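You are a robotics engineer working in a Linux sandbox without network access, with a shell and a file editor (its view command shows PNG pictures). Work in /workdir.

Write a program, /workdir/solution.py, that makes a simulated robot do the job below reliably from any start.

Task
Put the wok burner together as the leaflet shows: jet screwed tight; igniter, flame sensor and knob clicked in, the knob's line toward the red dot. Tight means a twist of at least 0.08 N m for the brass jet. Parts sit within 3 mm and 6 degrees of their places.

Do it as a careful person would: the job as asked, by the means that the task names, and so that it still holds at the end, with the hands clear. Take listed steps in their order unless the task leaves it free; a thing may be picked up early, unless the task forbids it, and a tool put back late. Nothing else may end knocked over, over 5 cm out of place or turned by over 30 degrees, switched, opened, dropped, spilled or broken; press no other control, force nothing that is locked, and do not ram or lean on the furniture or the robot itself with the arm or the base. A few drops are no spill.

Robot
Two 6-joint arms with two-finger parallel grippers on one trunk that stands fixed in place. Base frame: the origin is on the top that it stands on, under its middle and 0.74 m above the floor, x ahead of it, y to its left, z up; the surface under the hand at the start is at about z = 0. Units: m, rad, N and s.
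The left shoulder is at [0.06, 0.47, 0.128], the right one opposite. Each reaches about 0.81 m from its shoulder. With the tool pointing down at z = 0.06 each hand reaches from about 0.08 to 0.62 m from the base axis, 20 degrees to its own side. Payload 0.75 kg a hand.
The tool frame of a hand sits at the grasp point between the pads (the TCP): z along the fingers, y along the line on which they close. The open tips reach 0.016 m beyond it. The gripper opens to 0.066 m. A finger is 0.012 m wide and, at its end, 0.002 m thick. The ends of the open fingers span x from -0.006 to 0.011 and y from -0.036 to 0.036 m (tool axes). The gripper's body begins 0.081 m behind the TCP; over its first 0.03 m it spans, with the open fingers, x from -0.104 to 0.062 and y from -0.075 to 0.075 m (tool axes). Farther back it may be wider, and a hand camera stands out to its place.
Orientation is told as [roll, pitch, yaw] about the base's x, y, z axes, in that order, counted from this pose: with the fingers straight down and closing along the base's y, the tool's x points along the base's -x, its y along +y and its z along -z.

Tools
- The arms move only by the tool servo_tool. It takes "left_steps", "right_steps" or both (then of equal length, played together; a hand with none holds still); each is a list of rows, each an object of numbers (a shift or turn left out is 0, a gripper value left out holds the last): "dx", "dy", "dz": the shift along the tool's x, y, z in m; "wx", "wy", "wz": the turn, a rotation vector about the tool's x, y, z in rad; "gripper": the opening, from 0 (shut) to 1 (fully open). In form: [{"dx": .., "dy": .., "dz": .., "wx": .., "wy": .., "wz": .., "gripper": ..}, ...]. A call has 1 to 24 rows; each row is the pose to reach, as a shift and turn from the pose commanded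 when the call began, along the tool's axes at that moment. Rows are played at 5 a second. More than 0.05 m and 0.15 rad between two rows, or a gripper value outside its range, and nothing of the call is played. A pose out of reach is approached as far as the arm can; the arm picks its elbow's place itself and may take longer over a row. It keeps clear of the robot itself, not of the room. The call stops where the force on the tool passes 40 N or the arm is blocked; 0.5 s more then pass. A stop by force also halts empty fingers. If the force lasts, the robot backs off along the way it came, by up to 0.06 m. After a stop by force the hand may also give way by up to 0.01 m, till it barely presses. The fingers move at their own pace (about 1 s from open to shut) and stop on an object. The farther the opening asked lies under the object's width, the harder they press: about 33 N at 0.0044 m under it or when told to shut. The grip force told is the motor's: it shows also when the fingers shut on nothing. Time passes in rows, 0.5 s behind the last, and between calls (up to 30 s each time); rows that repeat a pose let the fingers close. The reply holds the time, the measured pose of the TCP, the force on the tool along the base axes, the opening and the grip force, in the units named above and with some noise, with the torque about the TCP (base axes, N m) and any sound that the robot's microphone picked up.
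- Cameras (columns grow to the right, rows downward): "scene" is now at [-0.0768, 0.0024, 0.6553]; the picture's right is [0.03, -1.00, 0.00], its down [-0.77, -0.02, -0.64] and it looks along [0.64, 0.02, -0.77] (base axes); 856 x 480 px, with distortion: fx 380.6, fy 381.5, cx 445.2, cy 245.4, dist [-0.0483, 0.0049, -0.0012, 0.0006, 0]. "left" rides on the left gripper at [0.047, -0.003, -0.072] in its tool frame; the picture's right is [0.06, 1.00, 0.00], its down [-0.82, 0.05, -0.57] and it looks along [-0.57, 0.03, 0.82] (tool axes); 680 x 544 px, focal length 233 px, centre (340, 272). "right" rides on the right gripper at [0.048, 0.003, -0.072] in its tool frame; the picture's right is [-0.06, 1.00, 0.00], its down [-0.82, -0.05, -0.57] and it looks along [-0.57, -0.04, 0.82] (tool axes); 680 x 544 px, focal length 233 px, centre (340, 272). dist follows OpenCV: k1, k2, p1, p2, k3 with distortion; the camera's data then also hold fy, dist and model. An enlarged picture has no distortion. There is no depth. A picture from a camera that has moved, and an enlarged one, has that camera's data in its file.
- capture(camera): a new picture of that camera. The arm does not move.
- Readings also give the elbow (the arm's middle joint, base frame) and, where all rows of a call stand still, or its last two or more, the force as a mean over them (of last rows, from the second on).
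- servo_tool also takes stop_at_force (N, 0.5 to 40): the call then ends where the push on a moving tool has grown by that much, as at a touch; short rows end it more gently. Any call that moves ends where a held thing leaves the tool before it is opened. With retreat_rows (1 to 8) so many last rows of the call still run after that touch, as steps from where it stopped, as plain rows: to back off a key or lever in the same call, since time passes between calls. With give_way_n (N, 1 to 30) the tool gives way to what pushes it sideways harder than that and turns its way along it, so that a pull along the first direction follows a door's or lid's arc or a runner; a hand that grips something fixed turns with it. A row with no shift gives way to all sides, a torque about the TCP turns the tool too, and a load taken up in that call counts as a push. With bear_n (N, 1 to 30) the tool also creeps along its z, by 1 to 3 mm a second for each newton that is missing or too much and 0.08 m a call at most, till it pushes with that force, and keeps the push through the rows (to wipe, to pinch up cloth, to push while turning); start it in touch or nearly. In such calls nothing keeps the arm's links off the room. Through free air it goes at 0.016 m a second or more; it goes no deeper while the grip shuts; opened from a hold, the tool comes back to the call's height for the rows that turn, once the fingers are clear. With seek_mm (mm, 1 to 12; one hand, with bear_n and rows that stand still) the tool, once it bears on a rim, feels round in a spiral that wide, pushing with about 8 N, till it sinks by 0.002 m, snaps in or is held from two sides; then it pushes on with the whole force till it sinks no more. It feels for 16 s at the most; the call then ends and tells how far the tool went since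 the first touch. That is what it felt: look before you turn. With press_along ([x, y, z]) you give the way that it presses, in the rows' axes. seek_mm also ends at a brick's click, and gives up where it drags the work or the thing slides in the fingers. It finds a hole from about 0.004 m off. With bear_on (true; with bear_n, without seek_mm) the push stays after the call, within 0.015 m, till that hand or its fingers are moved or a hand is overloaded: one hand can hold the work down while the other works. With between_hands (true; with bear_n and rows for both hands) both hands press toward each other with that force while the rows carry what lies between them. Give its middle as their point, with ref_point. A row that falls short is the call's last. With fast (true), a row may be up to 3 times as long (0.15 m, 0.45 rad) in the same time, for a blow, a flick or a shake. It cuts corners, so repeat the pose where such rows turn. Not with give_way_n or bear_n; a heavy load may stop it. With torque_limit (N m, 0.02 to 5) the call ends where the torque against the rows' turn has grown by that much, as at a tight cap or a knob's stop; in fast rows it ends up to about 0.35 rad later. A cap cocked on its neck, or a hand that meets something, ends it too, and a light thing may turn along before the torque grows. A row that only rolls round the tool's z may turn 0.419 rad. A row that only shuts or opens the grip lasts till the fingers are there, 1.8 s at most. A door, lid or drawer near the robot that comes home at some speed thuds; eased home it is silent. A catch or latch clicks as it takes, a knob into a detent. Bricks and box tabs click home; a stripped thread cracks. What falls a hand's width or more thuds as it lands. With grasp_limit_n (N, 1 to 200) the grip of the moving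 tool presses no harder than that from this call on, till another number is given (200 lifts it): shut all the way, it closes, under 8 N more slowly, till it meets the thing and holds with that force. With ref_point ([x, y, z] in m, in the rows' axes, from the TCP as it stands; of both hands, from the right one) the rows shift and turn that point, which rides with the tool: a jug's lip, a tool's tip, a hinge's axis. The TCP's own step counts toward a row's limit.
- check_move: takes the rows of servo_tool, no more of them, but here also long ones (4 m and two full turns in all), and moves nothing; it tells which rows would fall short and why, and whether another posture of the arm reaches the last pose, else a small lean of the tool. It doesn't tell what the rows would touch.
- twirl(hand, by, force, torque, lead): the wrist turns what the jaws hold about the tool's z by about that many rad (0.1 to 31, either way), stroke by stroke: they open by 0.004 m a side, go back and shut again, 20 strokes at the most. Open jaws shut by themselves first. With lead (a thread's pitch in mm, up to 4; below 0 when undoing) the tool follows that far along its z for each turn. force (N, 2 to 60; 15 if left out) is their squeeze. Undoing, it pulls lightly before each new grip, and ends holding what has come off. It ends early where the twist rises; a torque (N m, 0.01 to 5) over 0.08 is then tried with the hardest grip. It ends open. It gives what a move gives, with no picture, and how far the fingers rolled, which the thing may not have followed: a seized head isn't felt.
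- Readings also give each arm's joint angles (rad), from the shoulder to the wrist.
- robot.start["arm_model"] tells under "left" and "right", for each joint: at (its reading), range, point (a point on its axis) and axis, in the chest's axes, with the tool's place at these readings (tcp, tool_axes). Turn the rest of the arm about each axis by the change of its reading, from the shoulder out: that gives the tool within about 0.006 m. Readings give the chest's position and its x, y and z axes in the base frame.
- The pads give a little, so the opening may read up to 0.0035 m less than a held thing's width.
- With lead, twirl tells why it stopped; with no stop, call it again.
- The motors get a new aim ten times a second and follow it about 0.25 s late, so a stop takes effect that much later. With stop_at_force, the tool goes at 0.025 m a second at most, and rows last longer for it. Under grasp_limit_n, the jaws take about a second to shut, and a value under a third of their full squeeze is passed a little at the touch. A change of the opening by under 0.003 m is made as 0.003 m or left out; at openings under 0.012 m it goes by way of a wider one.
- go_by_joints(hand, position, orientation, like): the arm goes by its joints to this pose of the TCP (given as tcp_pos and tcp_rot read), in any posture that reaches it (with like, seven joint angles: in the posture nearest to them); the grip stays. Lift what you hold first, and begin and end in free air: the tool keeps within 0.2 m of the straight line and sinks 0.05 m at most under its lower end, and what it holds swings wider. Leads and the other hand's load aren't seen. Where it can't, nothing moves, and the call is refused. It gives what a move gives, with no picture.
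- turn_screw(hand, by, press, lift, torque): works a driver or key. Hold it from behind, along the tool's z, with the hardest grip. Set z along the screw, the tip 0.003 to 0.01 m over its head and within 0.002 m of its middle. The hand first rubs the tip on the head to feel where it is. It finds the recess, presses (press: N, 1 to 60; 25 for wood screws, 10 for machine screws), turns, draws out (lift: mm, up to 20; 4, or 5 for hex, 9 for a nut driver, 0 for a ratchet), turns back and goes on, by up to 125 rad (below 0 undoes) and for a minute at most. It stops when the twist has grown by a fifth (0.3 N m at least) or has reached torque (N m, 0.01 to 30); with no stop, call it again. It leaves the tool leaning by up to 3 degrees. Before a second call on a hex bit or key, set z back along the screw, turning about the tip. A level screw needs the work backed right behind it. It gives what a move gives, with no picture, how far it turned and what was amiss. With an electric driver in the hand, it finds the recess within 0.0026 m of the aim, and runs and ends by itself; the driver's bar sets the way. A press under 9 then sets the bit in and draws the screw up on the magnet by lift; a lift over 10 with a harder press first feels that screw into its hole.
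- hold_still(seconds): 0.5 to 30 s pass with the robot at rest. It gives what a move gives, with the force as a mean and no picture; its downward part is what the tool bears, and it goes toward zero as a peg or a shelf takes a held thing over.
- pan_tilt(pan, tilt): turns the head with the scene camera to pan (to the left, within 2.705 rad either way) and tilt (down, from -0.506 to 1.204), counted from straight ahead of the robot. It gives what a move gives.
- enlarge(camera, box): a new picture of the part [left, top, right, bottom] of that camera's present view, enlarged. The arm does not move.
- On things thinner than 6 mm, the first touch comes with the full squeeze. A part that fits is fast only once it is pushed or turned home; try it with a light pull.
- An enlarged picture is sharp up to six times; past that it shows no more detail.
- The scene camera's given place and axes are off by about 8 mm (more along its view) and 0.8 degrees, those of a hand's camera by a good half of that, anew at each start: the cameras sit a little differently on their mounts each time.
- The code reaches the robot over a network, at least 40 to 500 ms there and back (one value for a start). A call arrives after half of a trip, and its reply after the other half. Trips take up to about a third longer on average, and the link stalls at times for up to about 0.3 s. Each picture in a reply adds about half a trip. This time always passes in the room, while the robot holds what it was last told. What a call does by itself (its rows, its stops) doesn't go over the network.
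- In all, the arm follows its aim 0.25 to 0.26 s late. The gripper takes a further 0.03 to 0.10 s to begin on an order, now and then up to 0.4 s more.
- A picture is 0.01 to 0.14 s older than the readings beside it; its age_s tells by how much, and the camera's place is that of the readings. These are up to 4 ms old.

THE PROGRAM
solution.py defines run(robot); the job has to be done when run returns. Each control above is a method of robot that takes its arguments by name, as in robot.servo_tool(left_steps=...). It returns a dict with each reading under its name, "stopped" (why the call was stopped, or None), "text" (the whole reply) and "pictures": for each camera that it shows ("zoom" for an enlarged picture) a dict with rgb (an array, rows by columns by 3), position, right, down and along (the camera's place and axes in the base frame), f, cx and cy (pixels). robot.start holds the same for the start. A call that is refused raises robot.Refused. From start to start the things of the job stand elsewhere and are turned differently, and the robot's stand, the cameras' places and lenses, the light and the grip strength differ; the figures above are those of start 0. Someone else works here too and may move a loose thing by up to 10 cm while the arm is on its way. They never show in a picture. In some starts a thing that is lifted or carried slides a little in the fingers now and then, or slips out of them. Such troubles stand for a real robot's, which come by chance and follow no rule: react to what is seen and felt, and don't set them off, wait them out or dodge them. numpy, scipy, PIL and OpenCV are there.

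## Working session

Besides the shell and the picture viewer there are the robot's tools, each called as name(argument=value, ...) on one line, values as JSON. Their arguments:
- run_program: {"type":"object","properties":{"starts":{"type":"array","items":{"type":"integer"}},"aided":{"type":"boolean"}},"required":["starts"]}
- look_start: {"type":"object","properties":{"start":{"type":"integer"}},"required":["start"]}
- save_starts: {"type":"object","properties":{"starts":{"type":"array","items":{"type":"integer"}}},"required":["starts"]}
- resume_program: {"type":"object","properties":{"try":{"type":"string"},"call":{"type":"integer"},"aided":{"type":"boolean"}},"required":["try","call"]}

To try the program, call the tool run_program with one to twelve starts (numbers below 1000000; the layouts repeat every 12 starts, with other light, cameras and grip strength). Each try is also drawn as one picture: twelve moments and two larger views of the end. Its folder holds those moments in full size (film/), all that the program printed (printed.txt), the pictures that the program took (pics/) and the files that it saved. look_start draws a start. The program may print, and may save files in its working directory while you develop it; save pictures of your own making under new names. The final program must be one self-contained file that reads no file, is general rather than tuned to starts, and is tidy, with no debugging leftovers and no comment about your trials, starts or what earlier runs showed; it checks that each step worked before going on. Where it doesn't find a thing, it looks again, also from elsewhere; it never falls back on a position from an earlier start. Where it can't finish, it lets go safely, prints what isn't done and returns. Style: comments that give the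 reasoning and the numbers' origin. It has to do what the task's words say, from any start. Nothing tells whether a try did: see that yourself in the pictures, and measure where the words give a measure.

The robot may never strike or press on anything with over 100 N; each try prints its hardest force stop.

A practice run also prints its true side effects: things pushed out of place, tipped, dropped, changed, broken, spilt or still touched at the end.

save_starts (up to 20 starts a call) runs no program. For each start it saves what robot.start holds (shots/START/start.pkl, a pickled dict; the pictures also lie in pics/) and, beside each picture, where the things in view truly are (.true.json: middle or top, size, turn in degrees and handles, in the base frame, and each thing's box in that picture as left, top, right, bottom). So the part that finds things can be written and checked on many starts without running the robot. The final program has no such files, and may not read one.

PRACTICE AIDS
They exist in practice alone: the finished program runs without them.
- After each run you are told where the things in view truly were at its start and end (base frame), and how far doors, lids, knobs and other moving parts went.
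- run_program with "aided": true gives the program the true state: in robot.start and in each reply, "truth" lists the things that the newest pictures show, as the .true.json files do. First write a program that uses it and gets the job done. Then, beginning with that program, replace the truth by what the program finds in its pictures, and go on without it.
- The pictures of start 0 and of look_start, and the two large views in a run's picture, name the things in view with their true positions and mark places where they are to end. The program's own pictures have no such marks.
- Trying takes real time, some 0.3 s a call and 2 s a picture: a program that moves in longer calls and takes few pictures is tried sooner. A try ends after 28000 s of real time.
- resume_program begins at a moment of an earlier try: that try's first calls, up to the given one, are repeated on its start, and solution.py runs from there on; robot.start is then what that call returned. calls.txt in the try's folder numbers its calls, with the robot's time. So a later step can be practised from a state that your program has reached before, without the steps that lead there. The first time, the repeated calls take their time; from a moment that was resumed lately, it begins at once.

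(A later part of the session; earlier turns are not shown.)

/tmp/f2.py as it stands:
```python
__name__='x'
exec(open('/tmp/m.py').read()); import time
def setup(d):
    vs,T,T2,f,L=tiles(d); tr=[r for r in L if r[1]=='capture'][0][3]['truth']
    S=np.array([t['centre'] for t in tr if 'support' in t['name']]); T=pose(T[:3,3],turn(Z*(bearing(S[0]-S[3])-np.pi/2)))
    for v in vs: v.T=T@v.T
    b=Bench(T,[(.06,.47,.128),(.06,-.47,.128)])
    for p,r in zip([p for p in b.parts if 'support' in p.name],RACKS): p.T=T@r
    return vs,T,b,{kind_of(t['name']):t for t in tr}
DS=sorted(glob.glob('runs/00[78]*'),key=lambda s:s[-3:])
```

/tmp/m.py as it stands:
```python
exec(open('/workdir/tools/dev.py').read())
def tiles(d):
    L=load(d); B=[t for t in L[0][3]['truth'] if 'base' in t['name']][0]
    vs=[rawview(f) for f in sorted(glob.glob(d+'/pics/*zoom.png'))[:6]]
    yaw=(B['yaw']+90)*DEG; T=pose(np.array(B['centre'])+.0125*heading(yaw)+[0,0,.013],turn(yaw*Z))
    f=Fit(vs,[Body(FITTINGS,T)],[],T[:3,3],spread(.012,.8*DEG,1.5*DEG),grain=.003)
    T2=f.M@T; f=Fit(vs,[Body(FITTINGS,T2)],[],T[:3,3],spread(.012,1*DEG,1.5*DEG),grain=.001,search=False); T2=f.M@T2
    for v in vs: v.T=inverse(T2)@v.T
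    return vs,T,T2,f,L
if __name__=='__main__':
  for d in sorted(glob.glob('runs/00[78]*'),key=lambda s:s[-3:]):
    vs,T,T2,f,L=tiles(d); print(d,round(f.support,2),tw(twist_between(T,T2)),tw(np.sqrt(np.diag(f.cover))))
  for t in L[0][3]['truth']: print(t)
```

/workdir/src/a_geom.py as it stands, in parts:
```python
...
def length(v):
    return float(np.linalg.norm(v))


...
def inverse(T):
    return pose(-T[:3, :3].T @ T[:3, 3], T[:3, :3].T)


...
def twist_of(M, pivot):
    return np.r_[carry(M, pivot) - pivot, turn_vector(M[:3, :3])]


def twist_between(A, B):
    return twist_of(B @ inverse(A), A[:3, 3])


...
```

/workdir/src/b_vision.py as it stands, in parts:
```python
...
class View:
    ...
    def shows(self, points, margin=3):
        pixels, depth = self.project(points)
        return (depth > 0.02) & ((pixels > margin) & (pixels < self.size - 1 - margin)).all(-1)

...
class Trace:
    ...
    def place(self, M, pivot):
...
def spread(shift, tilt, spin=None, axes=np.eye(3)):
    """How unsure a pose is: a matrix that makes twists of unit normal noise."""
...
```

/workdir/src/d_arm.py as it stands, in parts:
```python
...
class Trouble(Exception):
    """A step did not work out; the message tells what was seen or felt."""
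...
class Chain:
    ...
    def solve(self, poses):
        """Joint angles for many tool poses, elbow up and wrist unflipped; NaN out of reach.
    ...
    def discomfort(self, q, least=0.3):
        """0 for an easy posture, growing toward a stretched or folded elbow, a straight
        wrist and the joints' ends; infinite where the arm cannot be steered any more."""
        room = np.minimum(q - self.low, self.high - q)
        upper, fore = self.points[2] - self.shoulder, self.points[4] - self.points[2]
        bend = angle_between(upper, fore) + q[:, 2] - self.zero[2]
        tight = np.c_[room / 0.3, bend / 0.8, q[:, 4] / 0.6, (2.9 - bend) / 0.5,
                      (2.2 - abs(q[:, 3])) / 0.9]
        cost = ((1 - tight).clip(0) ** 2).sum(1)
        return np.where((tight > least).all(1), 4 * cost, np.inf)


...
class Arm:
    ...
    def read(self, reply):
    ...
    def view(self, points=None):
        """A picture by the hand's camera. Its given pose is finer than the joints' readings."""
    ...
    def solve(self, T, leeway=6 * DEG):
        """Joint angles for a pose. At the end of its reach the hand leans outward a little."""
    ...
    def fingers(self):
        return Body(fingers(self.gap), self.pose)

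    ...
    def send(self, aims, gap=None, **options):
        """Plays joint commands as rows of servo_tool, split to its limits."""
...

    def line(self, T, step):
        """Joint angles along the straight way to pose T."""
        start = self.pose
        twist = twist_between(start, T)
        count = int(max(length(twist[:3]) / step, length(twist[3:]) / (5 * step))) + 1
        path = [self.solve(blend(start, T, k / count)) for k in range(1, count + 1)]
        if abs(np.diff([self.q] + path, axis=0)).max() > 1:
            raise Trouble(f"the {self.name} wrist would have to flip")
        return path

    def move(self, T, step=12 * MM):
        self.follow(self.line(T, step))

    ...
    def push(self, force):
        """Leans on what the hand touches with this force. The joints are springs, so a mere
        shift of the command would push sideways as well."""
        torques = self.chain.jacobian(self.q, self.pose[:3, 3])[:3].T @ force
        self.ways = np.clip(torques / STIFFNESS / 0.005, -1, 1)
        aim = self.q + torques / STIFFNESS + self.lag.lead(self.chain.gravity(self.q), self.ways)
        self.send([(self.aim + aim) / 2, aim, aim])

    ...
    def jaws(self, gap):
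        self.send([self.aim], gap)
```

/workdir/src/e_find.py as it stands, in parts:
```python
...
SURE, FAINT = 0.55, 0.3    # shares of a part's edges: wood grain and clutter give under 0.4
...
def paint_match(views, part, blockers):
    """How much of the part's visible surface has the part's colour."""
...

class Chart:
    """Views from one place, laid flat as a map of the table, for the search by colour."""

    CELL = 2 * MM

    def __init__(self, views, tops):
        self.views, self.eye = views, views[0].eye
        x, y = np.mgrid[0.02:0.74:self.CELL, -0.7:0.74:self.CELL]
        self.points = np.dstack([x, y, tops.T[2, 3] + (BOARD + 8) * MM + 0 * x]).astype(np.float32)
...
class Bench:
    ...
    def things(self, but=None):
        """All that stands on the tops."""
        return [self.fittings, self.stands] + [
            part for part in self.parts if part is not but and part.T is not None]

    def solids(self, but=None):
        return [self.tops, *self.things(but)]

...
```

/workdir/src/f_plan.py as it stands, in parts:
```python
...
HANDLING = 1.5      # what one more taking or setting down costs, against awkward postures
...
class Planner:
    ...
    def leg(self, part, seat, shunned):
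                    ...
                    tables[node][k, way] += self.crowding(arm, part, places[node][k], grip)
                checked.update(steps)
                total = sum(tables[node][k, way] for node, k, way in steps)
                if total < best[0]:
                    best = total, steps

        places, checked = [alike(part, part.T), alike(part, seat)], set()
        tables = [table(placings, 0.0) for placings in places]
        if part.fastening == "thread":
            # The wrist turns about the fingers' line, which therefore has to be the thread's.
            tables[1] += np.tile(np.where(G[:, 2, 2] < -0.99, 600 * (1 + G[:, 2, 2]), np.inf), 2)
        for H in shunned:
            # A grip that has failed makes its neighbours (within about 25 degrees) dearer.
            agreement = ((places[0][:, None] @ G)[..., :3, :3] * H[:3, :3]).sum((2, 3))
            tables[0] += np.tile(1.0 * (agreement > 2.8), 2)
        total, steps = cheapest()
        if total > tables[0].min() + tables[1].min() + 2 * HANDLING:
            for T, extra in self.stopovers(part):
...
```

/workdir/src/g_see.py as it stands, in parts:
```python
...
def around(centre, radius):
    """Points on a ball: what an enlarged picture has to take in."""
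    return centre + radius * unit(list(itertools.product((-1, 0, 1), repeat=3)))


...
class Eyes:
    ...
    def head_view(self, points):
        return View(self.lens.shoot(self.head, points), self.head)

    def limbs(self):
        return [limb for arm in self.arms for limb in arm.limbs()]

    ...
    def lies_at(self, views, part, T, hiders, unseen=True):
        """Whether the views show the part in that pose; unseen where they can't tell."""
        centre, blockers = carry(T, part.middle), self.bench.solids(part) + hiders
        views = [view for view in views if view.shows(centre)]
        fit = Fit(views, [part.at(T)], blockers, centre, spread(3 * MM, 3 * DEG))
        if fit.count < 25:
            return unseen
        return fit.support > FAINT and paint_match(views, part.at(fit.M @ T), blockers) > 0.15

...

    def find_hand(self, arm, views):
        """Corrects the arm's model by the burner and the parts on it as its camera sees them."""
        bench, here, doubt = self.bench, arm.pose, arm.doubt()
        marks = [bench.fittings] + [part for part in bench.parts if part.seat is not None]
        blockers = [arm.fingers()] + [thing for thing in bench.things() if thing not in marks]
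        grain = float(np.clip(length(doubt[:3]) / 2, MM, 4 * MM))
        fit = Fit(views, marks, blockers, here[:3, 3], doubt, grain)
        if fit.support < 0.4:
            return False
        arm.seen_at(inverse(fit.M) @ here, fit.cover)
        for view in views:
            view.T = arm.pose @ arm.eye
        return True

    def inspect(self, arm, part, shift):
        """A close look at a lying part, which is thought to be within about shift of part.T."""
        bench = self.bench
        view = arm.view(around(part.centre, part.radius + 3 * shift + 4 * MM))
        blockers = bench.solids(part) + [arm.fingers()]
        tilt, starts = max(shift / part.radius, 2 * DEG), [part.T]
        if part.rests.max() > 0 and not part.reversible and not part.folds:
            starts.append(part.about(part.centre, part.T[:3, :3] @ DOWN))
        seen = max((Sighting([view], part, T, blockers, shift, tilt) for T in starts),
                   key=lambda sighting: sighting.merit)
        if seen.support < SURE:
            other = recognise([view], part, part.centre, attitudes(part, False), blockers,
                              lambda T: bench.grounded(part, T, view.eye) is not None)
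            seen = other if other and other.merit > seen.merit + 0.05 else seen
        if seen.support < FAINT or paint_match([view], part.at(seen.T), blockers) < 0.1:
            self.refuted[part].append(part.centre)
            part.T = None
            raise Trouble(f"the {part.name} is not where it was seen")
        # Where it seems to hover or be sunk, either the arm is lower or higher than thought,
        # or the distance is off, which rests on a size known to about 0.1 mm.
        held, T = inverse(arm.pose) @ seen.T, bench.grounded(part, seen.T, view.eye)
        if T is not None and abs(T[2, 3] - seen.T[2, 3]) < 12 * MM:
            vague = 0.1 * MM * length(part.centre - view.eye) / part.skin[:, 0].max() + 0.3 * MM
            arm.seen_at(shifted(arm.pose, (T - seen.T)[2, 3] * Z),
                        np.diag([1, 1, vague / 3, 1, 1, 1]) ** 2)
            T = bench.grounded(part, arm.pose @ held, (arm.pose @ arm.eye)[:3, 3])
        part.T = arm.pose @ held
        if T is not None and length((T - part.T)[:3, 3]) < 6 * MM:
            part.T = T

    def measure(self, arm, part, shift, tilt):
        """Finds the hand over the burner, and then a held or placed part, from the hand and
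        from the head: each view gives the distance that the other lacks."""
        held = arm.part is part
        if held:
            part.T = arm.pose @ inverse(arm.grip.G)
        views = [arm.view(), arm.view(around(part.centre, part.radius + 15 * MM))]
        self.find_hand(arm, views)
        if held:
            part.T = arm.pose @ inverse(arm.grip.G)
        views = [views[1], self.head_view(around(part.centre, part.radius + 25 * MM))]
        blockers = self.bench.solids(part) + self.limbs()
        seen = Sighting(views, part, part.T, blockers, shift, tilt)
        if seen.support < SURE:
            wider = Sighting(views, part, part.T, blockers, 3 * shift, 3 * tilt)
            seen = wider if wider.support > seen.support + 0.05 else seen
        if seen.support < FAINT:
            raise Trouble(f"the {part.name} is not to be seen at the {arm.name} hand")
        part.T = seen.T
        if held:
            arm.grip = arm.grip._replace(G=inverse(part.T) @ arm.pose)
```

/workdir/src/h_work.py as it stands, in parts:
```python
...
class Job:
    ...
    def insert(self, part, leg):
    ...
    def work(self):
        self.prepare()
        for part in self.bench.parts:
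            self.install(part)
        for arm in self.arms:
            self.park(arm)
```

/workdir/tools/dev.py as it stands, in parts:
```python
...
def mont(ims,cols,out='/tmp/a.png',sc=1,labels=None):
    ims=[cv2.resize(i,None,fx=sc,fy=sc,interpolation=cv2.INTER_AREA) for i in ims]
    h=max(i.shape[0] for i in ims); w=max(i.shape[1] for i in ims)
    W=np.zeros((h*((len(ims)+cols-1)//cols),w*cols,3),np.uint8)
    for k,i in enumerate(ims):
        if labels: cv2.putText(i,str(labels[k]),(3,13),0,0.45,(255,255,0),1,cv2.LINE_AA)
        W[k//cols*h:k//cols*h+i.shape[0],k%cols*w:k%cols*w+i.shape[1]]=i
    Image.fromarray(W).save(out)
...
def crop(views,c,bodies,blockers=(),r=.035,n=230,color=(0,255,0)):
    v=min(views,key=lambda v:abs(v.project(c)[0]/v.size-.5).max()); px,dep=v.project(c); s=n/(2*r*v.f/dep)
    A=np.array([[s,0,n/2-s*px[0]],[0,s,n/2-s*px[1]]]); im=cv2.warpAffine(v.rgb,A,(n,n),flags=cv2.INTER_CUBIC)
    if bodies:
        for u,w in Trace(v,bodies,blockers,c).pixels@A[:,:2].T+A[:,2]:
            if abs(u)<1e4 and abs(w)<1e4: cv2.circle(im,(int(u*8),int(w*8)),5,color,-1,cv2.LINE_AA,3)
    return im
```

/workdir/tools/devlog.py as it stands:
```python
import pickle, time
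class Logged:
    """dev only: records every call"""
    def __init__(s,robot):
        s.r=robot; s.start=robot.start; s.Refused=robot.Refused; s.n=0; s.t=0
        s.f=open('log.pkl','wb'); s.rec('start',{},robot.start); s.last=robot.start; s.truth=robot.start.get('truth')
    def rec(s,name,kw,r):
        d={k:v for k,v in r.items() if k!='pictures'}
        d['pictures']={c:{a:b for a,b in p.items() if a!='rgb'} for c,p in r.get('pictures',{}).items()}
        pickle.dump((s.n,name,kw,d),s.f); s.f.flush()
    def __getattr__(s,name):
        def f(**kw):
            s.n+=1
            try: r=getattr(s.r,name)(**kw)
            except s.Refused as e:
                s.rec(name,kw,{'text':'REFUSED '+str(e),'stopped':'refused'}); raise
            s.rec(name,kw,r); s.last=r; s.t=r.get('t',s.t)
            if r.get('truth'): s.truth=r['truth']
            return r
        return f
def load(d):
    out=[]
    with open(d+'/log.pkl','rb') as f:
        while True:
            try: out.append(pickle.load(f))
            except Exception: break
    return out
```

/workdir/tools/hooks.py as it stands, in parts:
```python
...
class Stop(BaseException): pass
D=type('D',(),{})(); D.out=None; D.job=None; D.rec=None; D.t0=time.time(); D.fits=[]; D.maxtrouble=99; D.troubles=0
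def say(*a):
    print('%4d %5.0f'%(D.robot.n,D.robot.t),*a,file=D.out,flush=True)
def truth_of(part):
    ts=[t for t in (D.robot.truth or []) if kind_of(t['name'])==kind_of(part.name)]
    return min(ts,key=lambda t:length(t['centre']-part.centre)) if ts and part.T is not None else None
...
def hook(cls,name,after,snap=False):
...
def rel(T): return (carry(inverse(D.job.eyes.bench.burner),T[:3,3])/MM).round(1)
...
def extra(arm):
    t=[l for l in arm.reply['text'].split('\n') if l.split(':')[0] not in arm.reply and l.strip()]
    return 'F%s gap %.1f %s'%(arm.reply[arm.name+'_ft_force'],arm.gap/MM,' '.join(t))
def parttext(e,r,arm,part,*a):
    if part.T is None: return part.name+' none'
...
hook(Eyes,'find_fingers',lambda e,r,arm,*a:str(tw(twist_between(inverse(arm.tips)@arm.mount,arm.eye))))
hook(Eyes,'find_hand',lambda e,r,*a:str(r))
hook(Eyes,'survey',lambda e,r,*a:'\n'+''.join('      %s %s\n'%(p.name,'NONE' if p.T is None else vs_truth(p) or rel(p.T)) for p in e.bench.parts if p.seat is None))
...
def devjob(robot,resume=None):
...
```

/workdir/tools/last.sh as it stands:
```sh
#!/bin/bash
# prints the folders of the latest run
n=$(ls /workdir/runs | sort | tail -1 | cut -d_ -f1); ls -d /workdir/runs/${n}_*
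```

```bash
cd /workdir && cut -c1-330 $(tools/last.sh)/out.txt | head -120
```

```text
  10     6 find_burner [0.36 0.04 0.05] 0.76/1817 0.76/1817 (0.5s) 
  10     6 survey 
      jet ERR [ 1.2 -0.8  1. ] tilt 2/0
      igniter ERR [ 0.4 -0.8  0.4] tilt 92/90
      flame sensor ERR [257.3 188.   18.4] tilt 59/114
      mixing tube ERR [-1.6 -1.  -0.2] tilt 0/0
      burner head ERR [-1.9 -0.3 -0.2] tilt 0/0
      flame ring ERR [-3.5 -0.1  0.5] tilt 0/0
      cover ring ERR [-3.  -0.9 -0. ] tilt 0/0
      crown ERR [ 0.8 -0.4  0.3] tilt 0/0
      centre disc ERR [ 2.  -0.6  0.4] tilt 2/0
      pan support ERR [ 1.2  0.1 -0.4] tilt 0/0
      pan support ERR [ 1.7  0.1 -0.4] tilt 0/0
      pan support ERR [-241.9 -100.   -45.3] tilt 91/0
      pan support NONE
      bezel ERR [ 1.8 -0.3  0.6] tilt 0/0
      knob ERR [ 2.3 -1.6  0.9] tilt 2/0
 0.64/85 0.61/158 0.76/386 0.63/376 0.35/372 0.39/374 (15.8s) 
  11    27 travel left miss [ 0.4 -1.2  0.  -0.1 -0.3 -0.1]  (0.1s) 
  12    27 find_fingers [ 1.44  2.43 -3.39 -0.29  0.24  0.14] 0.83/414 0.84/396 (0.1s) 
  12    27    seen_at left [-4.7 -6.6 -0.3 -0.8 -2.1 -2.9] left [-0.1  0.1 -0.1 -0.  -0.   0. ]
  12    27 find_hand True 0.70/1299 (0.1s) 
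  13    30 travel left miss [ 1.6 -0.1  0.   0.1  0.1  0.2]  (0.0s) 
  14    30    seen_at left [-2.3  3.3 -0.7  0.5 -0.7  1.2] left [-0.4  0.  -0.  -0.  -0.1  0.1]
  14    30 find_hand True 0.62/1277 (0.2s) 
  15    35 travel left miss [-0.3  2.2 -0.3  0.2  0.2  0.1]  (0.1s) 
  16    35    seen_at left [-2.8 -0.7  0.8  0.  -0.1 -0.1] left [-0.7  0.2  0.4  0.   0.   0. ]
  16    35 find_hand True 0.64/1012 (0.1s) 
  17    38 travel left miss [-0.4  0.8 -0.2  0.1  0.   0. ]  (0.0s) 
  18    38    seen_at left [-0.3 -0.2  0.3 -0.2  0.2  0. ] left [ 0.  0.  0. -0.  0. -0.]
  18    38 find_hand True 0.73/861 (0.1s) 
  19    42 travel left miss [ 0.2 -0.6 -0.2  0.2 -0.2 -0. ]  (0.1s) 
  20    42    seen_at left [ 0.8 -1.4 -0.3 -0.1  0.1 -0. ] left [ 0.  -0.  -0.1 -0.  -0.  -0. ]
  20    42 find_hand True 0.70/1091 (0.1s) 
  22    50 travel right miss [ 0.3  0.3 -0.9  0.1 -0.1 -0.3]  (0.1s) 
  23    50 find_fingers [ 6.05 -3.37 -4.23  0.39 -0.36  0.43] 0.82/398 0.84/398 (0.1s) 
  23    50    seen_at right [-3.  -3.1 -2.3  1.3  1.   0.4] left [ 0.  -0.1 -0.   0.   0.   0. ]
  23    50 find_hand True 0.67/1324 (0.1s) 
  24    53 travel right miss [ 0.3 -0.2 -0.4  0.1  0.1  0. ]  (0.0s) 
  25    53    seen_at right [ 1.6 -1.4  2.6  0.1 -0.3 -0.1] left [ 0.1 -0.1  0.1 -0.   0.   0. ]
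  25    53 find_hand True 0.58/1280 (0.1s) 
  26    57 travel right miss [-0.5 -0.8  0.2 -0.1 -0.2  0.2]  (0.0s) 
  27    57    seen_at right [-0.8 -1.  -0.5 -0.3  0.  -0.1] left [-0.4 -0.1  0.3 -0.   0.  -0. ]
  27    57 find_hand True 0.59/1002 (0.1s) 
  28    60 travel right miss [-0.7 -0.6  0.1  0.2  0.1  0.2]  (0.0s) 
  29    60    seen_at right [ 1.4  0.8  0.2  0.1 -0.1 -0. ] left [ 0. -0. -0.  0.  0.  0.]
  29    60 find_hand True 0.71/852 (0.1s) 
  30    64 travel right miss [ 1.2  0.8  0.2  0.  -0.2 -0.5]  (0.0s) 
  31    64    seen_at right [ 0.4  0.1 -0.2 -0.  -0.  -0. ] left [-0.  -0.  -0.1  0.  -0.   0. ]
  31    64 find_hand True 0.64/1065 (0.1s) 
  31    64 leg jet n23 tot 5.6 | R th-0 [lean-2 c0.3] [lean0 c2.3]  (0.2s) 
  32    69 travel right miss [-0.2  0.1  0.7 -0.   0.1  0.1]  (0.1s) 
  33    69    seen_at right [0.  0.  0.8 0.  0.  0. ] left [ 0.  -0.   0.5  0.   0.   0. ]
  33    69 inspect right jet at [-147.9 -229.6  -44.9] tilt 0.4 yaw -51.8 ERR [ 1.2 -1.9  0.6] tilt 0/0 0.89/192 0.54/156 (0.1s) 
  34    71 move right miss [-0.   0.2 -0.7  0.1  0.1  0.2] F[2.7, 1.3, 3.9] gap 30.0   (0.0s) 
  35    71    seen_at right [ 0. -0. -0.  0.  0.  0.] left [ 0. -0. -0. -0. -0.  0.]
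  35    71 inspect right jet at [-147.9 -230.   -45.2] tilt 0.4 yaw -51.8 ERR [ 1.3 -2.3  0.3] tilt 0/0 0.87/194 0.52/180 (0.1s) 
  36    73 move right miss [-0.3 -0.2 -0.   0.2 -0.2 -0. ] F[-0.3, 0.8, 3.9] gap 30.0   (0.0s) 
  37    74 jaws F[-1.0, 0.0, 4.7] gap 16.9   (0.0s) 
  38    75 feel right miss [-0.5 -0.7 -0.5 -0.1 -0.   0.1] F[-0.1, 0.3, -7.9] gap 16.9   (0.0s) 
  38    75 take jet 0.89/192 0.54/156 0.87/194 0.52/180 (0.5s) 
  40    84 travel right miss [ 0.7 -1.1 -1.1  2.4 -1.5 -0.1]  (0.2s) 
  42    84    seen_at right [-0.4 -0.4  0.6  0.2 -0.  -0.1] left [ 0. -0.  0.  0. -0. -0.]
  42    84 find_hand True 0.69/911 (0.1s) 
  43    84 measure right jet at [ 0.5 -1.1 27.4] tilt 3.2 yaw -150.2 ERR [-0.4 -0.2 -0.1] tilt 3/3 inhand [ 0.6 -0.  -1.4 -0.   0.2 -0. ] 0.69/911 0.67/328 (0.2s) 
  45    88 approach right miss [ 0.   0.   0.2  2.3 -0.9 -0.2] F[-7.6, -14.1, -2.3] gap 16.9   (0.0s) 
  47    88    seen_at right [ 0.1  0.1  0.1  0.   0.  -0. ] left [ 0.  0.  0.  0.  0. -0.]
  47    88 find_hand True 0.70/768 (0.1s) 
  48    88 measure right jet at [ 0.1  0.4 15.1] tilt 2.2 yaw -150.2 ERR [-0.6 -0.6 -0.4] tilt 2/2 inhand [ 0.4  0.1 -1.3 -0.3 -0.1 -0. ] 0.70/768 0.69/330 (0.2s) 
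  49    91 approach right miss [ 0.1  0.2  0.   1.9 -0.7 -0.1] F[-8.7, -13.8, -1.8] gap 16.9   (0.0s) 
  51    91    seen_at right [-0.1 -0.  -0.1  0.1  0.1 -0. ] left [ 0. -0. -0.  0.  0. -0.]
  51    91 find_hand True 0.70/773 (0.1s) 
  52    91 measure right jet at [ 0.1  0.5 14.9] tilt 2.3 yaw -149.9 ERR [-0.5 -0.5 -0.6] tilt 2/2 inhand [ 0.4  0.  -1.2 -0.1 -0.  -0. ] 0.70/773 0.69/331 (0.2s) 
  56    98 approach right miss [-0.  -0.2 -2.7  2.  -1.2 -0.1] F[11.1, 18.8, 0.8] gap 16.9   (0.0s) 
  58    98    seen_at right [-0.2 -0.1  0.4 -0.  -0.   0. ] left [-0.  -0.   0.1  0.  -0.   0. ]
  58    98 find_hand True 0.69/752 (0.1s) 
  59    98 measure right jet at [ 0.1  0.2 11.6] tilt 2.3 yaw -150.0 ERR [-0.6 -0.8  0.1] tilt 2/2 inhand [ 0.4  0.  -1.2 -0.2 -0.1 -0. ] 0.69/752 0.68/322 (0.2s) 
  60   101 feel right miss [ 0.1  0.3 10.5  2.1 -1.4  0.1] F[8.5, 14.8, 8.0] gap 16.9   (0.0s) 
  61   102 feel right miss [-0.2  0.5  3.8  2.5 -1.5 -0.3] F[-1.3, -4.3, -5.3] gap 16.9   (0.0s) 
  63   102    seen_at right [ 0.1  0.  -0.3  0.  -0.  -0. ] left [ 0.  -0.  -0.1  0.  -0.  -0. ]
  63   102 find_hand True 0.69/833 (0.1s) 
  64   102 measure right jet at [ 0.   1.  23.3] tilt 2.6 yaw -150.2 ERR [-0.6 -0.  -0.3] tilt 3/2 inhand [ 0.4  0.  -1.4 -0.1 -0.7 -0. ] 0.69/833 0.69/328 (0.2s) 
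  65   105 approach right miss [-0.2 -0.   1.5  1.6 -0.8  0.2] F[-7.0, -10.7, -1.7] gap 16.9   (0.0s) 
  67   105    seen_at right [-0.   0.1 -0.1 -0.   0.   0. ] left [-0.  0. -0. -0.  0.  0.]
  67   105 find_hand True 0.70/779 (0.1s) 
  68   105 measure right jet at [-0.3  0.6 16.2] tilt 2.0 yaw -149.7 ERR [ 0.  -0.4 -0.3] tilt 2/2 inhand [ 0.4 -0.  -1.4  0.1 -0.7 -0. ] 0.70/779 0.66/322 (0.2s) 
  71   111 approach right miss [-0.3 -0.3 -0.6  1.9 -1.   0. ] F[11.5, 20.3, 0.4] gap 16.9   (0.0s) 
  73   111    seen_at right [ 0.  -0.2  0.2  0.   0.  -0. ] left [ 0. -0.  0.  0.  0. -0.]
  73   111 find_hand True 0.70/770 (0.1s) 
  74   111 measure right jet at [-0.2  0.1 14.2] tilt 2.0 yaw -149.9 ERR [ 0.1  0.1 -0.3] tilt 2/2 inhand [ 0.3  0.1 -1.3 -0.2 -0.8 -0. ] 0.70/770 0.66/319 (0.2s) 
  75   113 feel right miss [-0.2 -0.4  6.6  0.6 -0.6  0. ] F[-4.2, -6.1, 4.5] gap 16.9   (0.0s) 
  76   151 screw [-0.5 -7.9  1. ] F[6.8, 13.0, 4.4] gap 65.8   (0.0s) 
  77   152 push 0 [-0.5 -7.9  1. ] F[7.0, 12.1, 4.5] gap 65.8   (0.0s) 
  78   153 jaws F[7.7, 9.5, 1.1] gap 40.6   (0.0s) 
  79   155 move right miss [  0.6  -1.1 -44.6  -0.3   0.2  -0.3] F[15.1, 26.1, -10.1] gap 40.6   (0.0s) 
  81   155    seen_at right [ 0.9  1.6 -0.1 -0.2  0.   0.2] left [ 0.1  0.1 -0.  -0.   0.   0.1]
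  81   155 find_hand True 0.64/1044 (0.1s) 
  82   155 measure right jet at [-0.1  0.3  6.1] tilt 0.5 yaw -150.0 ERR [ 0.2  1.6 -0.4] tilt 1/0 0.64/1044 0.72/225 (0.2s) 
  82   155 RECOVER <run_path>.Trouble: the jet sits 2.1 mm and 1 degrees off its place
  82   155 install ======== jet FAILED wall 209 0.70/779 0.66/322 0.70/770 0.66/319 0.64/1044 0.72/225 (2.8s) 
```

```bash
cd /workdir && python3 -c "
import sys; sys.path.insert(0,'tools')
from devlog import load
L=load('runs/011_start120')
for n in(75,76): print(L[n][2],L[n][3]['text'],[k for k in L[n][3]]);print()
print([t for t in L[82][3]['truth'] if 'jet' in t['name'] or 'base' in t['name']])
"; ls runs/011_start120/pics runs/011_start120/film
```

```text
{'right_steps': [{'dx': -0.0016420737413365138, 'dy': 0.0013091983853096012, 'dz': 0.022369558956106934, 'wx': -0.015460570823216007, 'wy': -0.03152513880660863, 'wz': -0.004041561950051571}, {'dx': -0.0017918150752889717, 'dy': 0.0013384867482224422, 'dz': 0.02518586331733485, 'wx': -0.019430107429245905, 'wy': -0.03717463792888771, 'wz': -0.003637605668572884}, {'dx': -0.0019437614373059575, 'dy': 0.001403370051109215, 'dz': 0.027997612567820317, 'wx': -0.023332169495328896, 'wy': -0.042665363739193066, 'wz': -0.004058658058179482}, {'dx': 0.0003824091759491721, 'dy': 0.0004975461651407359, 'dz': 0.011292156942164927, 'wx': -0.004796270257878432, 'wy': -0.01381962282776746, 'wz': -0.0027642893509972717}, {'dx': -0.002190603463929408, 'dy': 0.0014267126731110358, 'dz': 0.03363032445880832, 'wx': -0.02655233641903578, 'wy': -0.046606713395297206, 'wz': -0.002997457475951585}, {'dx': -0.002190603463929519, 'dy': 0.0014267126731110358, 'dz': 0.033630324458808314, 'wx': -0.02655233641903578, 'wy': -0.04660671339529722, 'wz': -0.0029974574759515787}]} t: 113.3
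left_tcp_pos: [0.2563, 0.5495, 0.3472]
left_tcp_rot: [-0.009, 0.035, 0.045]
left_ft_force: [1.9, 0.9, -6.1]
left_torque: [0.15, -0.2, 0.01]
left_width: 0.066
left_gripper_force: 0.0
left_joint angles: [-0.382, -0.382, 0.0, 1.548, -0.003, 2.012, -0.339]
left_elbow: [0.0071, 0.4489, 0.4288]
right_tcp_pos: [0.357, 0.0407, 0.0745]
right_tcp_rot: [0.012, 0.033, -2.669]
right_ft_force: [-4.2, -6.1, 4.5]
right_torque: [0.05, -0.06, 0.05]
right_width: 0.0169
right_gripper_force: 25.8
right_joint angles: [1.054, 1.061, 0.0, 0.335, -0.03, 1.723, -2.566]
right_elbow: [0.204, -0.2171, 0.2219]
right joints allow a turn about the tool's z of: [5.585, -0.349]
chest position: [-0.0002, -0.0001, 0.1281]
chest axes: [[1.0, 0.0, 0.0], [0.0, 1.0, 0.0], [0.0, 0.0, 1.0]]
head pan, tilt: [-0.002, 0.949] ['stopped', 'text', 't', 'left_tcp_pos', 'left_tcp_rot', 'left_ft_force', 'left_torque', 'left_width', 'left_gripper_force', 'left_joint angles', 'left_elbow', 'right_tcp_pos', 'right_tcp_rot', 'right_ft_force', 'right_torque', 'right_width', 'right_gripper_force', 'right_joint angles', 'right_elbow', "right joints allow a turn about the tool's z of", 'chest position', 'chest axes', 'head pan, tilt', 'truth', 'pictures']

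{'hand': 'right', 'by': 31, 'force': 25, 'torque': 0.14, 'lead': 1} t: 150.6
left_tcp_pos: [0.2561, 0.5499, 0.3474]
left_tcp_rot: [-0.009, 0.035, 0.047]
left_ft_force: [-0.4, -1.8, -2.0]
left_torque: [0.17, -0.25, 0.09]
left_width: 0.066
left_gripper_force: 0.0
left_joint angles: [-0.384, -0.382, 0.0, 1.548, -0.003, 2.012, -0.339]
left_elbow: [0.0071, 0.4489, 0.4288]
right_tcp_pos: [0.3583, 0.039, 0.0645]
right_tcp_rot: [-0.024, 0.029, 2.012]
right_ft_force: [6.8, 13.0, 4.4]
right_torque: [-0.23, 0.26, -0.03]
right_width: 0.0658
right_gripper_force: 0.2
right_joint angles: [1.054, 1.086, 0.0, 0.323, -0.04, 1.73, -0.967]
right_elbow: [0.2051, -0.2152, 0.215]
chest position: [-0.0002, -0.0001, 0.1281]
chest axes: [[1.0, 0.0, 0.0001], [0.0, 1.0, 0.0], [-0.0001, 0.0, 1.0]]
head pan, tilt: [-0.002, 0.949]
stopped: the force on the tool changed by as much as was asked; the commanded pose is now the measured one
fingers rolled: 1.065
strokes: 2 ['stopped', 'text', 't', 'left_tcp_pos', 'left_tcp_rot', 'left_ft_force', 'left_torque', 'left_width', 'left_gripper_force', 'left_joint angles', 'left_elbow', 'right_tcp_pos', 'right_tcp_rot', 'right_ft_force', 'right_torque', 'right_width', 'right_gripper_force', 'right_joint angles', 'right_elbow', 'chest position', 'chest axes', 'head pan, tilt', 'fingers rolled', 'strokes', 'truth', 'pictures']

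[{'name': 'brass jet', 'centre': [0.359, 0.042, 0.064], 'size': [0.018, 0.018, 0.017], 'yaw': 114.0, 'tilt': 0, 'foot_top_z': [0.056, 0.073]}, {'name': 'steel burner base', 'centre': [0.346, 0.043, 0.036], 'size': [0.25, 0.275, 0.064], 'yaw': -93.0, 'tilt': 0, 'foot_top_z': [0.004, 0.068]}]
runs/011_start120/film:
00_0s.png
01_6s.png
02_27s.png
03_42s.png
04_57s.png
05_64s.png
06_75s.png
07_81s.png
08_93s.png
09_105s.png
10_111s.png
11_156s.png

runs/011_start120/pics:
000_left.json
000_left.png
000_right.json
000_right.png
000_scene.json
000_scene.png
005_scene.json
005_scene.png
006_zoom.json
006_zoom.png
007_zoom.json
007_zoom.png
008_zoom.json
008_zoom.png
009_zoom.json
009_zoom.png
010_zoom.json
010_zoom.png
011_zoom.json
011_zoom.png
014_left.json
014_left.png
016_left.json
016_left.png
019_left.json
019_left.png
021_left.json
021_left.png
024_left.json
024_left.png
028_right.json
028_right.png
030_right.json
030_right.png
033_right.json
033_right.png
035_right.json
035_right.png
038_right.json
038_right.png
041_zoom.json
041_zoom.png
043_zoom.json
043_zoom.png
051_right.json
051_right.png
052_zoom.json
052_zoom.png
053_zoom.json
053_zoom.png
057_right.json
057_right.png
058_zoom.json
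058_zoom.png
059_zoom.json
059_zoom.png
061_right.json
061_right.png
062_zoom.json
062_zoom.png
063_zoom.json
063_zoom.png
069_right.json
069_right.png
071_zoom.json
071_zoom.png
072_zoom.json
072_zoom.png
075_right.json
075_right.png
076_zoom.json
076_zoom.png
077_zoom.json
077_zoom.png
080_right.json
080_right.png
081_zoom.json
081_zoom.png
082_zoom.json
082_zoom.png
087_right.json
087_right.png
088_zoom.json
088_zoom.png
089_zoom.json
089_zoom.png
096_right.json
096_right.png
097_zoom.json
097_zoom.png
098_zoom.json
098_zoom.png
```

View /workdir/runs/011_start120/film.png

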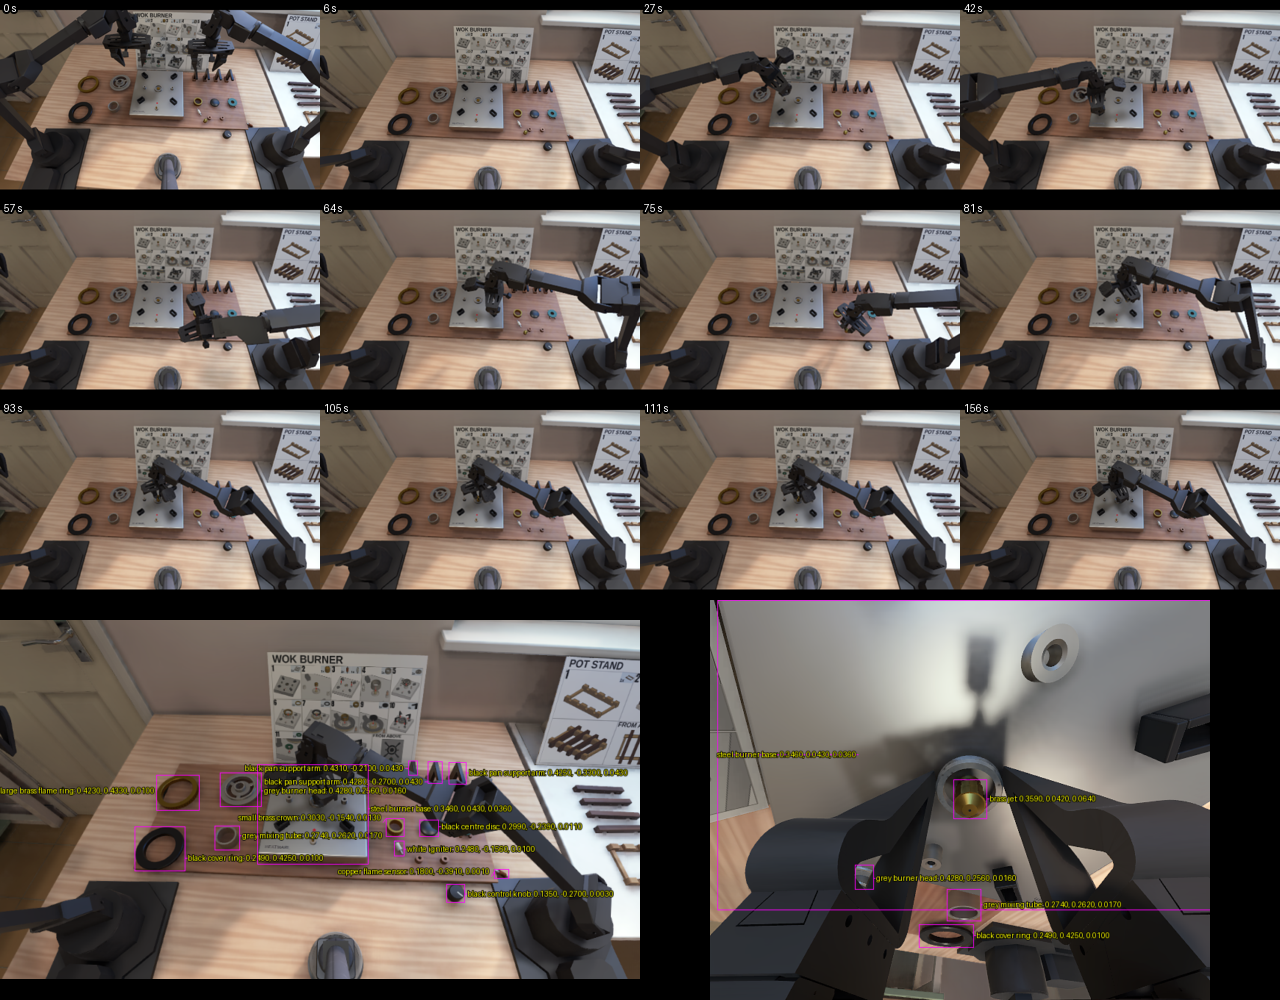

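```bash
cd /workdir && cat > /tmp/f4.py <<'E'
exec(open('/tmp/f2.py').read()); ims=[]
for d in DS:
    vs,T,b,tr=setup(d); out=''
    for p in b.parts:
        if 'support' in p.name:
            bl=b.solids(p); views=[v for v in vs if v.shows(p.centre)]
            f=Fit(views,[p],bl,p.centre,spread(.003,3*DEG)); out+=' | %.2f p%.2f %s'%(f.support,paint_match(views,p.at(f.M@p.T),bl),tw(twist_of(f.M,p.centre)).round())
            if d in DS[:2]: ims.append(crop(vs,p.centre,[p],bl,r=.055,n=420))
    print(out)
mont(ims,4)
E
python3 /tmp/f4.py
```

```text
 | 0.74 p0.33 [ 1. -0. -2.  0.  1. -0.] | 0.83 p0.24 [ 1. -0. -2.  0.  0.  0.] | 0.86 p0.14 [ 0. -0. -1.  0.  0.  0.] | 0.86 p0.12 [-1.  0. -0.  0.  0.  0.]
 | 0.84 p0.25 [ 2. -1. -2.  0.  0.  0.] | 0.85 p0.15 [-0.  0. -1.  0.  0. -0.] | 0.83 p0.16 [-1.  0. -0.  1.  1. -0.] | 0.86 p0.15 [-1.  1.  0.  1.  1. -0.]
 | 0.77 p0.38 [ 0.  0. -1.  0.  1. -0.] | 0.83 p0.30 [ 1. -0. -2.  0.  1.  0.] | 0.84 p0.15 [ 1. -0. -1.  0.  0. -0.] | 0.85 p0.16 [ 0.  0. -1.  1.  1. -0.]
 | 0.84 p0.25 [ 1. -0. -2.  0.  1.  0.] | 0.82 p0.16 [-0.  0. -1.  1.  1. -0.] | 0.82 p0.20 [-0.  0. -1.  1.  1. -0.] | 0.79 p0.20 [-1.  0. -0.  1.  1.  0.]
 | 0.78 p0.35 [ 1.  0. -2.  1.  1. -0.] | 0.78 p0.21 [ 0. -0. -1.  0.  0.  0.] | 0.86 p0.14 [ 0.  0. -1.  0.  0.  0.] | 0.86 p0.15 [-0.  0. -0.  0.  0.  0.]
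 | 0.81 p0.27 [ 1.  0. -2.  0.  0. -0.] | 0.84 p0.19 [ 0.  0. -1.  0.  0.  0.] | 0.84 p0.13 [-0.  0. -1.  0.  0.  0.] | 0.85 p0.13 [-1.  1. -0.  0.  0.  0.]
 | 0.76 p0.38 [-0.  0. -1.  0.  1. -0.] | 0.82 p0.32 [ 1. -0. -2.  0.  1. -0.] | 0.85 p0.15 [ 1. -0. -2.  0.  0. -0.] | 0.86 p0.16 [ 0. -0. -1.  1.  1. -0.]
 | 0.79 p0.38 [ 1. -0. -2.  0.  0. -0.] | 0.82 p0.27 [ 0. -0. -2.  0.  0.  0.] | 0.87 p0.13 [ 0. -0. -1.  0.  0.  0.] | 0.87 p0.13 [ 0. -0. -1.  0.  0.  0.]
 | 0.82 p0.35 [ 0.  0. -1.  0.  0. -0.] | 0.86 p0.30 [ 1. -0. -2.  0.  0.  0.] | 0.86 p0.19 [ 0. -0. -1.  0.  0.  0.] | 0.83 p0.21 [-0.  0. -0.  0.  0. -0.]
 | 0.79 p0.24 [ 1. -0. -1.  0.  1.  0.] | 0.73 p0.16 [-0.  0. -0.  0.  1. -0.] | 0.78 p0.18 [ 0. -0. -0. -0.  0.  0.] | 0.76 p0.12 [-1.  0. -0.  1.  1. -0.]
 | 0.82 p0.52 [ 0. -5. -1. -8.  1. -0.] | 0.83 p0.36 [ 0. -0. -2.  0.  0.  0.] | 0.84 p0.20 [ 0. -0. -1.  0.  0.  0.] | 0.87 p0.20 [-0.  0. -1.  0.  0.  0.]
 | 0.86 p0.29 [ 1. -0. -2.  0. -0.  0.] | 0.84 p0.23 [-1.  0. -0.  0.  0.  0.] | 0.84 p0.29 [-1.  1.  0.  0.  0. -0.] | 0.79 p0.27 [-1.  1.  0.  1.  1.  0.]
```

View /tmp/a.png

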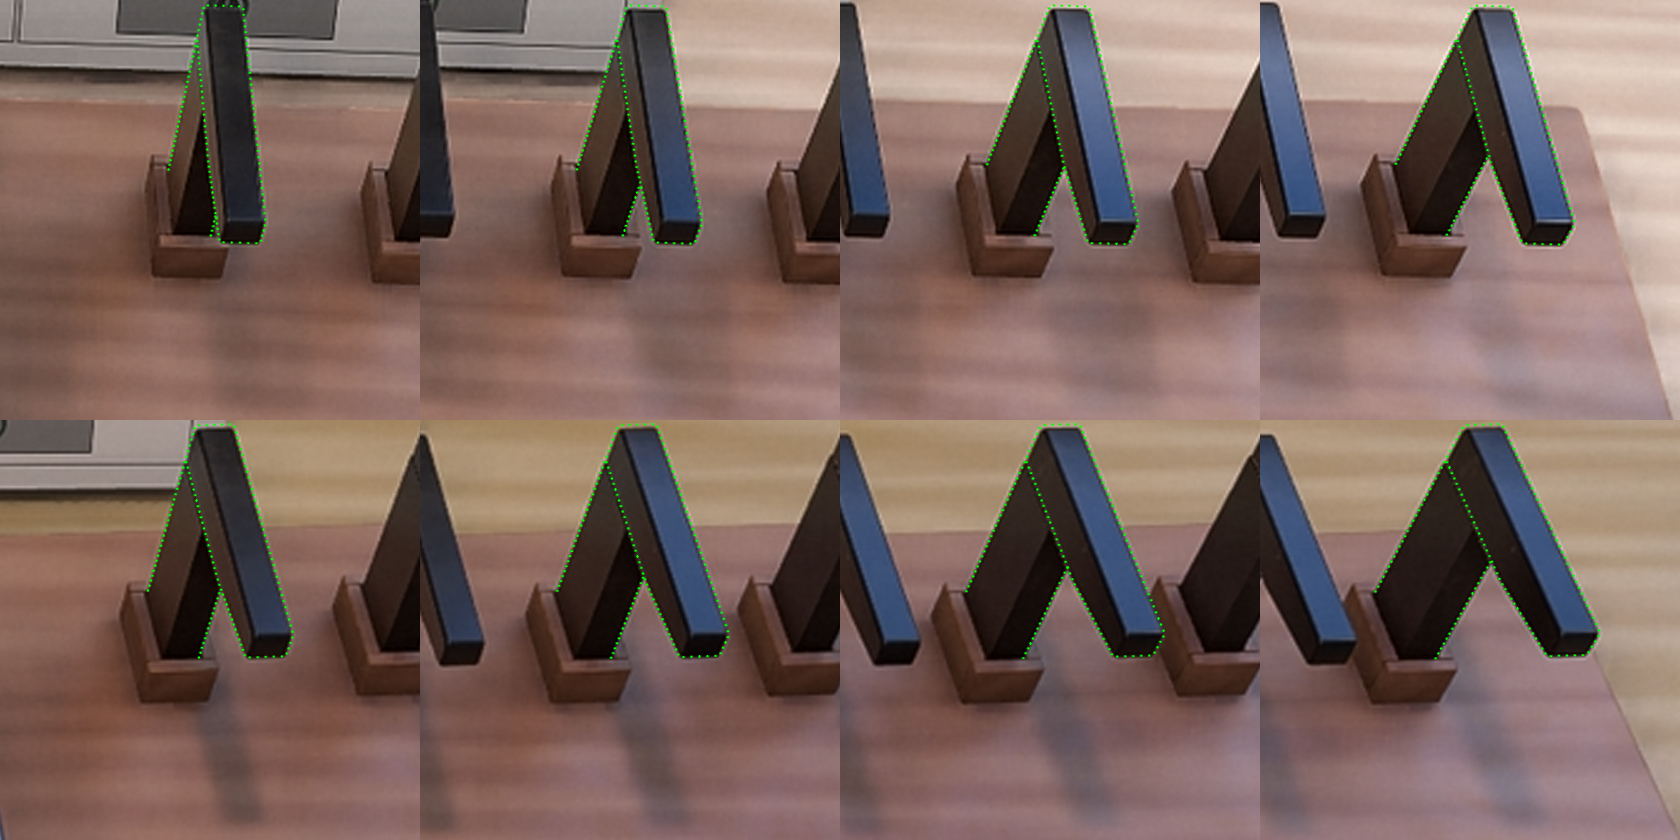

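```bash
cd /workdir && python3 - <<'E'
s=open('src/d_arm.py').read()
a=s.index("    def line(self, T, step):"); b=s.index("    def move(self")
s=s[:a]+'''    def line(self, T, step):
        """Joint angles on the way to a near pose: over a few cm that way is straight."""
        goal, twist = self.solve(T), twist_between(self.pose, T)
        if abs(goal - self.q).max() > 1:
            raise Trouble(f"the {self.name} wrist would have to flip")
        count = int(max(length(twist[:3]), length(twist[3:]) / 5) / step) + 2
        return list(np.linspace(self.q, goal, count)[1:])

'''+s[b:]
s=s.replace("4 * cost, np.inf)","8 * cost, np.inf)")
open('src/d_arm.py','w').write(s)

s=open('src/e_find.py').read()
s=s.replace('''class Chart:''','''def credible(support, views, part, blockers):
    """Clear edges are enough, since glossy paint mirrors its surroundings; faint ones
    need the right colour too."""
    return support + min(paint_match(views, part, blockers), SURE - FAINT) > SURE + 0.05


class Chart:''')
open('src/e_find.py','w').write(s)

s=open('src/g_see.py').read()
s=s.replace("return fit.support > FAINT and paint_match(views, part.at(fit.M @ T), blockers) > 0.15","return credible(fit.support, views, part.at(fit.M @ T), blockers)")
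s=s.replace("if seen.support < FAINT or paint_match([view], part.at(seen.T), blockers) < 0.1:","if not credible(seen.support, [view], part.at(seen.T), blockers):")
s=s.replace('''        views = [views[1], self.head_view(around(part.centre, part.radius + 25 * MM))]
''','''        views = [views[1], self.head_view(around(part.centre, part.radius + 25 * MM))]
        self.find_head(views[1], part.centre)
''')
s=s.replace('''    def find_hand(self, arm, views):
        """Corrects the arm's model by the burner and the parts on it as its camera sees them."""
        bench, here, doubt = self.bench, arm.pose, arm.doubt()
        marks = [bench.fittings] + [part for part in bench.parts if part.seat is not None]
        blockers = [arm.fingers()] + [thing for thing in bench.things() if thing not in marks]
        grain = float(np.clip(length(doubt[:3]) / 2, MM, 4 * MM))
        fit = Fit(views, marks, blockers, here[:3, 3], doubt, grain)
''','''    def fit_landmarks(self, views, pivot, doubt):
        """Fits the burner's fittings together with the parts that are seated on it."""
        bench = self.bench
        marks = [bench.fittings] + [part for part in bench.parts if part.seat is not None]
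        blockers = self.limbs() + [thing for thing in bench.things() if thing not in marks]
        grain = float(np.clip(length(doubt[:3]) / 2, MM, 4 * MM))
        return Fit(views, marks, blockers, pivot, doubt, grain)

    def find_head(self, view, pivot):
        """The burner is not fixed and may creep under the work; the frame goes with it."""
        fit = self.fit_landmarks([view], pivot, spread((MM, MM, 0.2 * MM), 0.02 * DEG))
        if fit.support > SURE and fit.count > 25:
            view.T = self.head = inverse(fit.M) @ self.head

    def find_hand(self, arm, views):
        """Corrects the arm's model by the landmarks as its camera sees them."""
        here = arm.pose
        fit = self.fit_landmarks(views, here[:3, 3], arm.doubt())
''')
open('src/g_see.py','w').write(s)

s=open('src/f_plan.py').read()
s=s.replace('''        if part.fastening == "thread":
''','''        if part.fastening:
            tables[1] += tables[1] - HANDLING       # pressing and turning want an easy posture
        if part.fastening == "thread":
''')
open('src/f_plan.py','w').write(s)
s=open('tools/hooks.py').read()
a=s.index("    t=[l for l in arm.reply"); b=s.index("    return 'F%s gap")
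s=s[:a]+"    t=[l for l in arm.reply['text'].split('\\n') if l.strip() and not l.startswith(('t:','left','right','chest','head pan'))]\n"+s[b:]
s=s.replace("hook(Eyes,'find_hand',","hook(Eyes,'find_head',lambda e,r,*a:str((e.head[:3,3]/MM).round(1)))\nhook(Eyes,'find_hand',")
open('tools/hooks.py','w').write(s)
E
cat > solution.py <<'E'
exec(open('/workdir/tools/dev.py').read()); exec(open('/workdir/tools/hooks.py').read())
def screw(self,arm):
    part=arm.part
    def tell(w):
        r=arm.reply; say(w,'q6 %.3f lag %.1f'%(arm.q[5],1000*(arm.aim[5]-arm.q[5])),'tq',r[arm.name+'_torque'],'gf',r[arm.name+'_gripper_force'],rel(arm.pose),extra(arm))
    arm.push(0*Z); tell('start')
    for k in range(6):
        arm.jaws(.025); aim=arm.aim.copy(); aim[5]=-2; arm.send([aim]); tell('back')
        g=arm.grip; arm.part=None; part.T=self.bench.burner@place(0,0,5); self.eyes.measure(arm,part,MM,2*DEG); say(truth_of(part))
        arm.send([arm.aim],0,grasp_limit_n=12); tell('shut')
        for i in range(10):
            arm.send([arm.aim+.4*np.eye(6)[5]]); tell('turn')
            if abs(arm.reply[arm.name+'_torque'][2])>.2: break
        if i<9: break
    arm.jaws(.025); self.eyes.measure(arm,part,MM,2*DEG); say(truth_of(part))
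    raise Stop()
Job.screw=screw
def run(robot):
    job=devjob(robot); D.maxtrouble=0
    try: job.work()
    except Stop: pass
E
```

```text
(no output)
```

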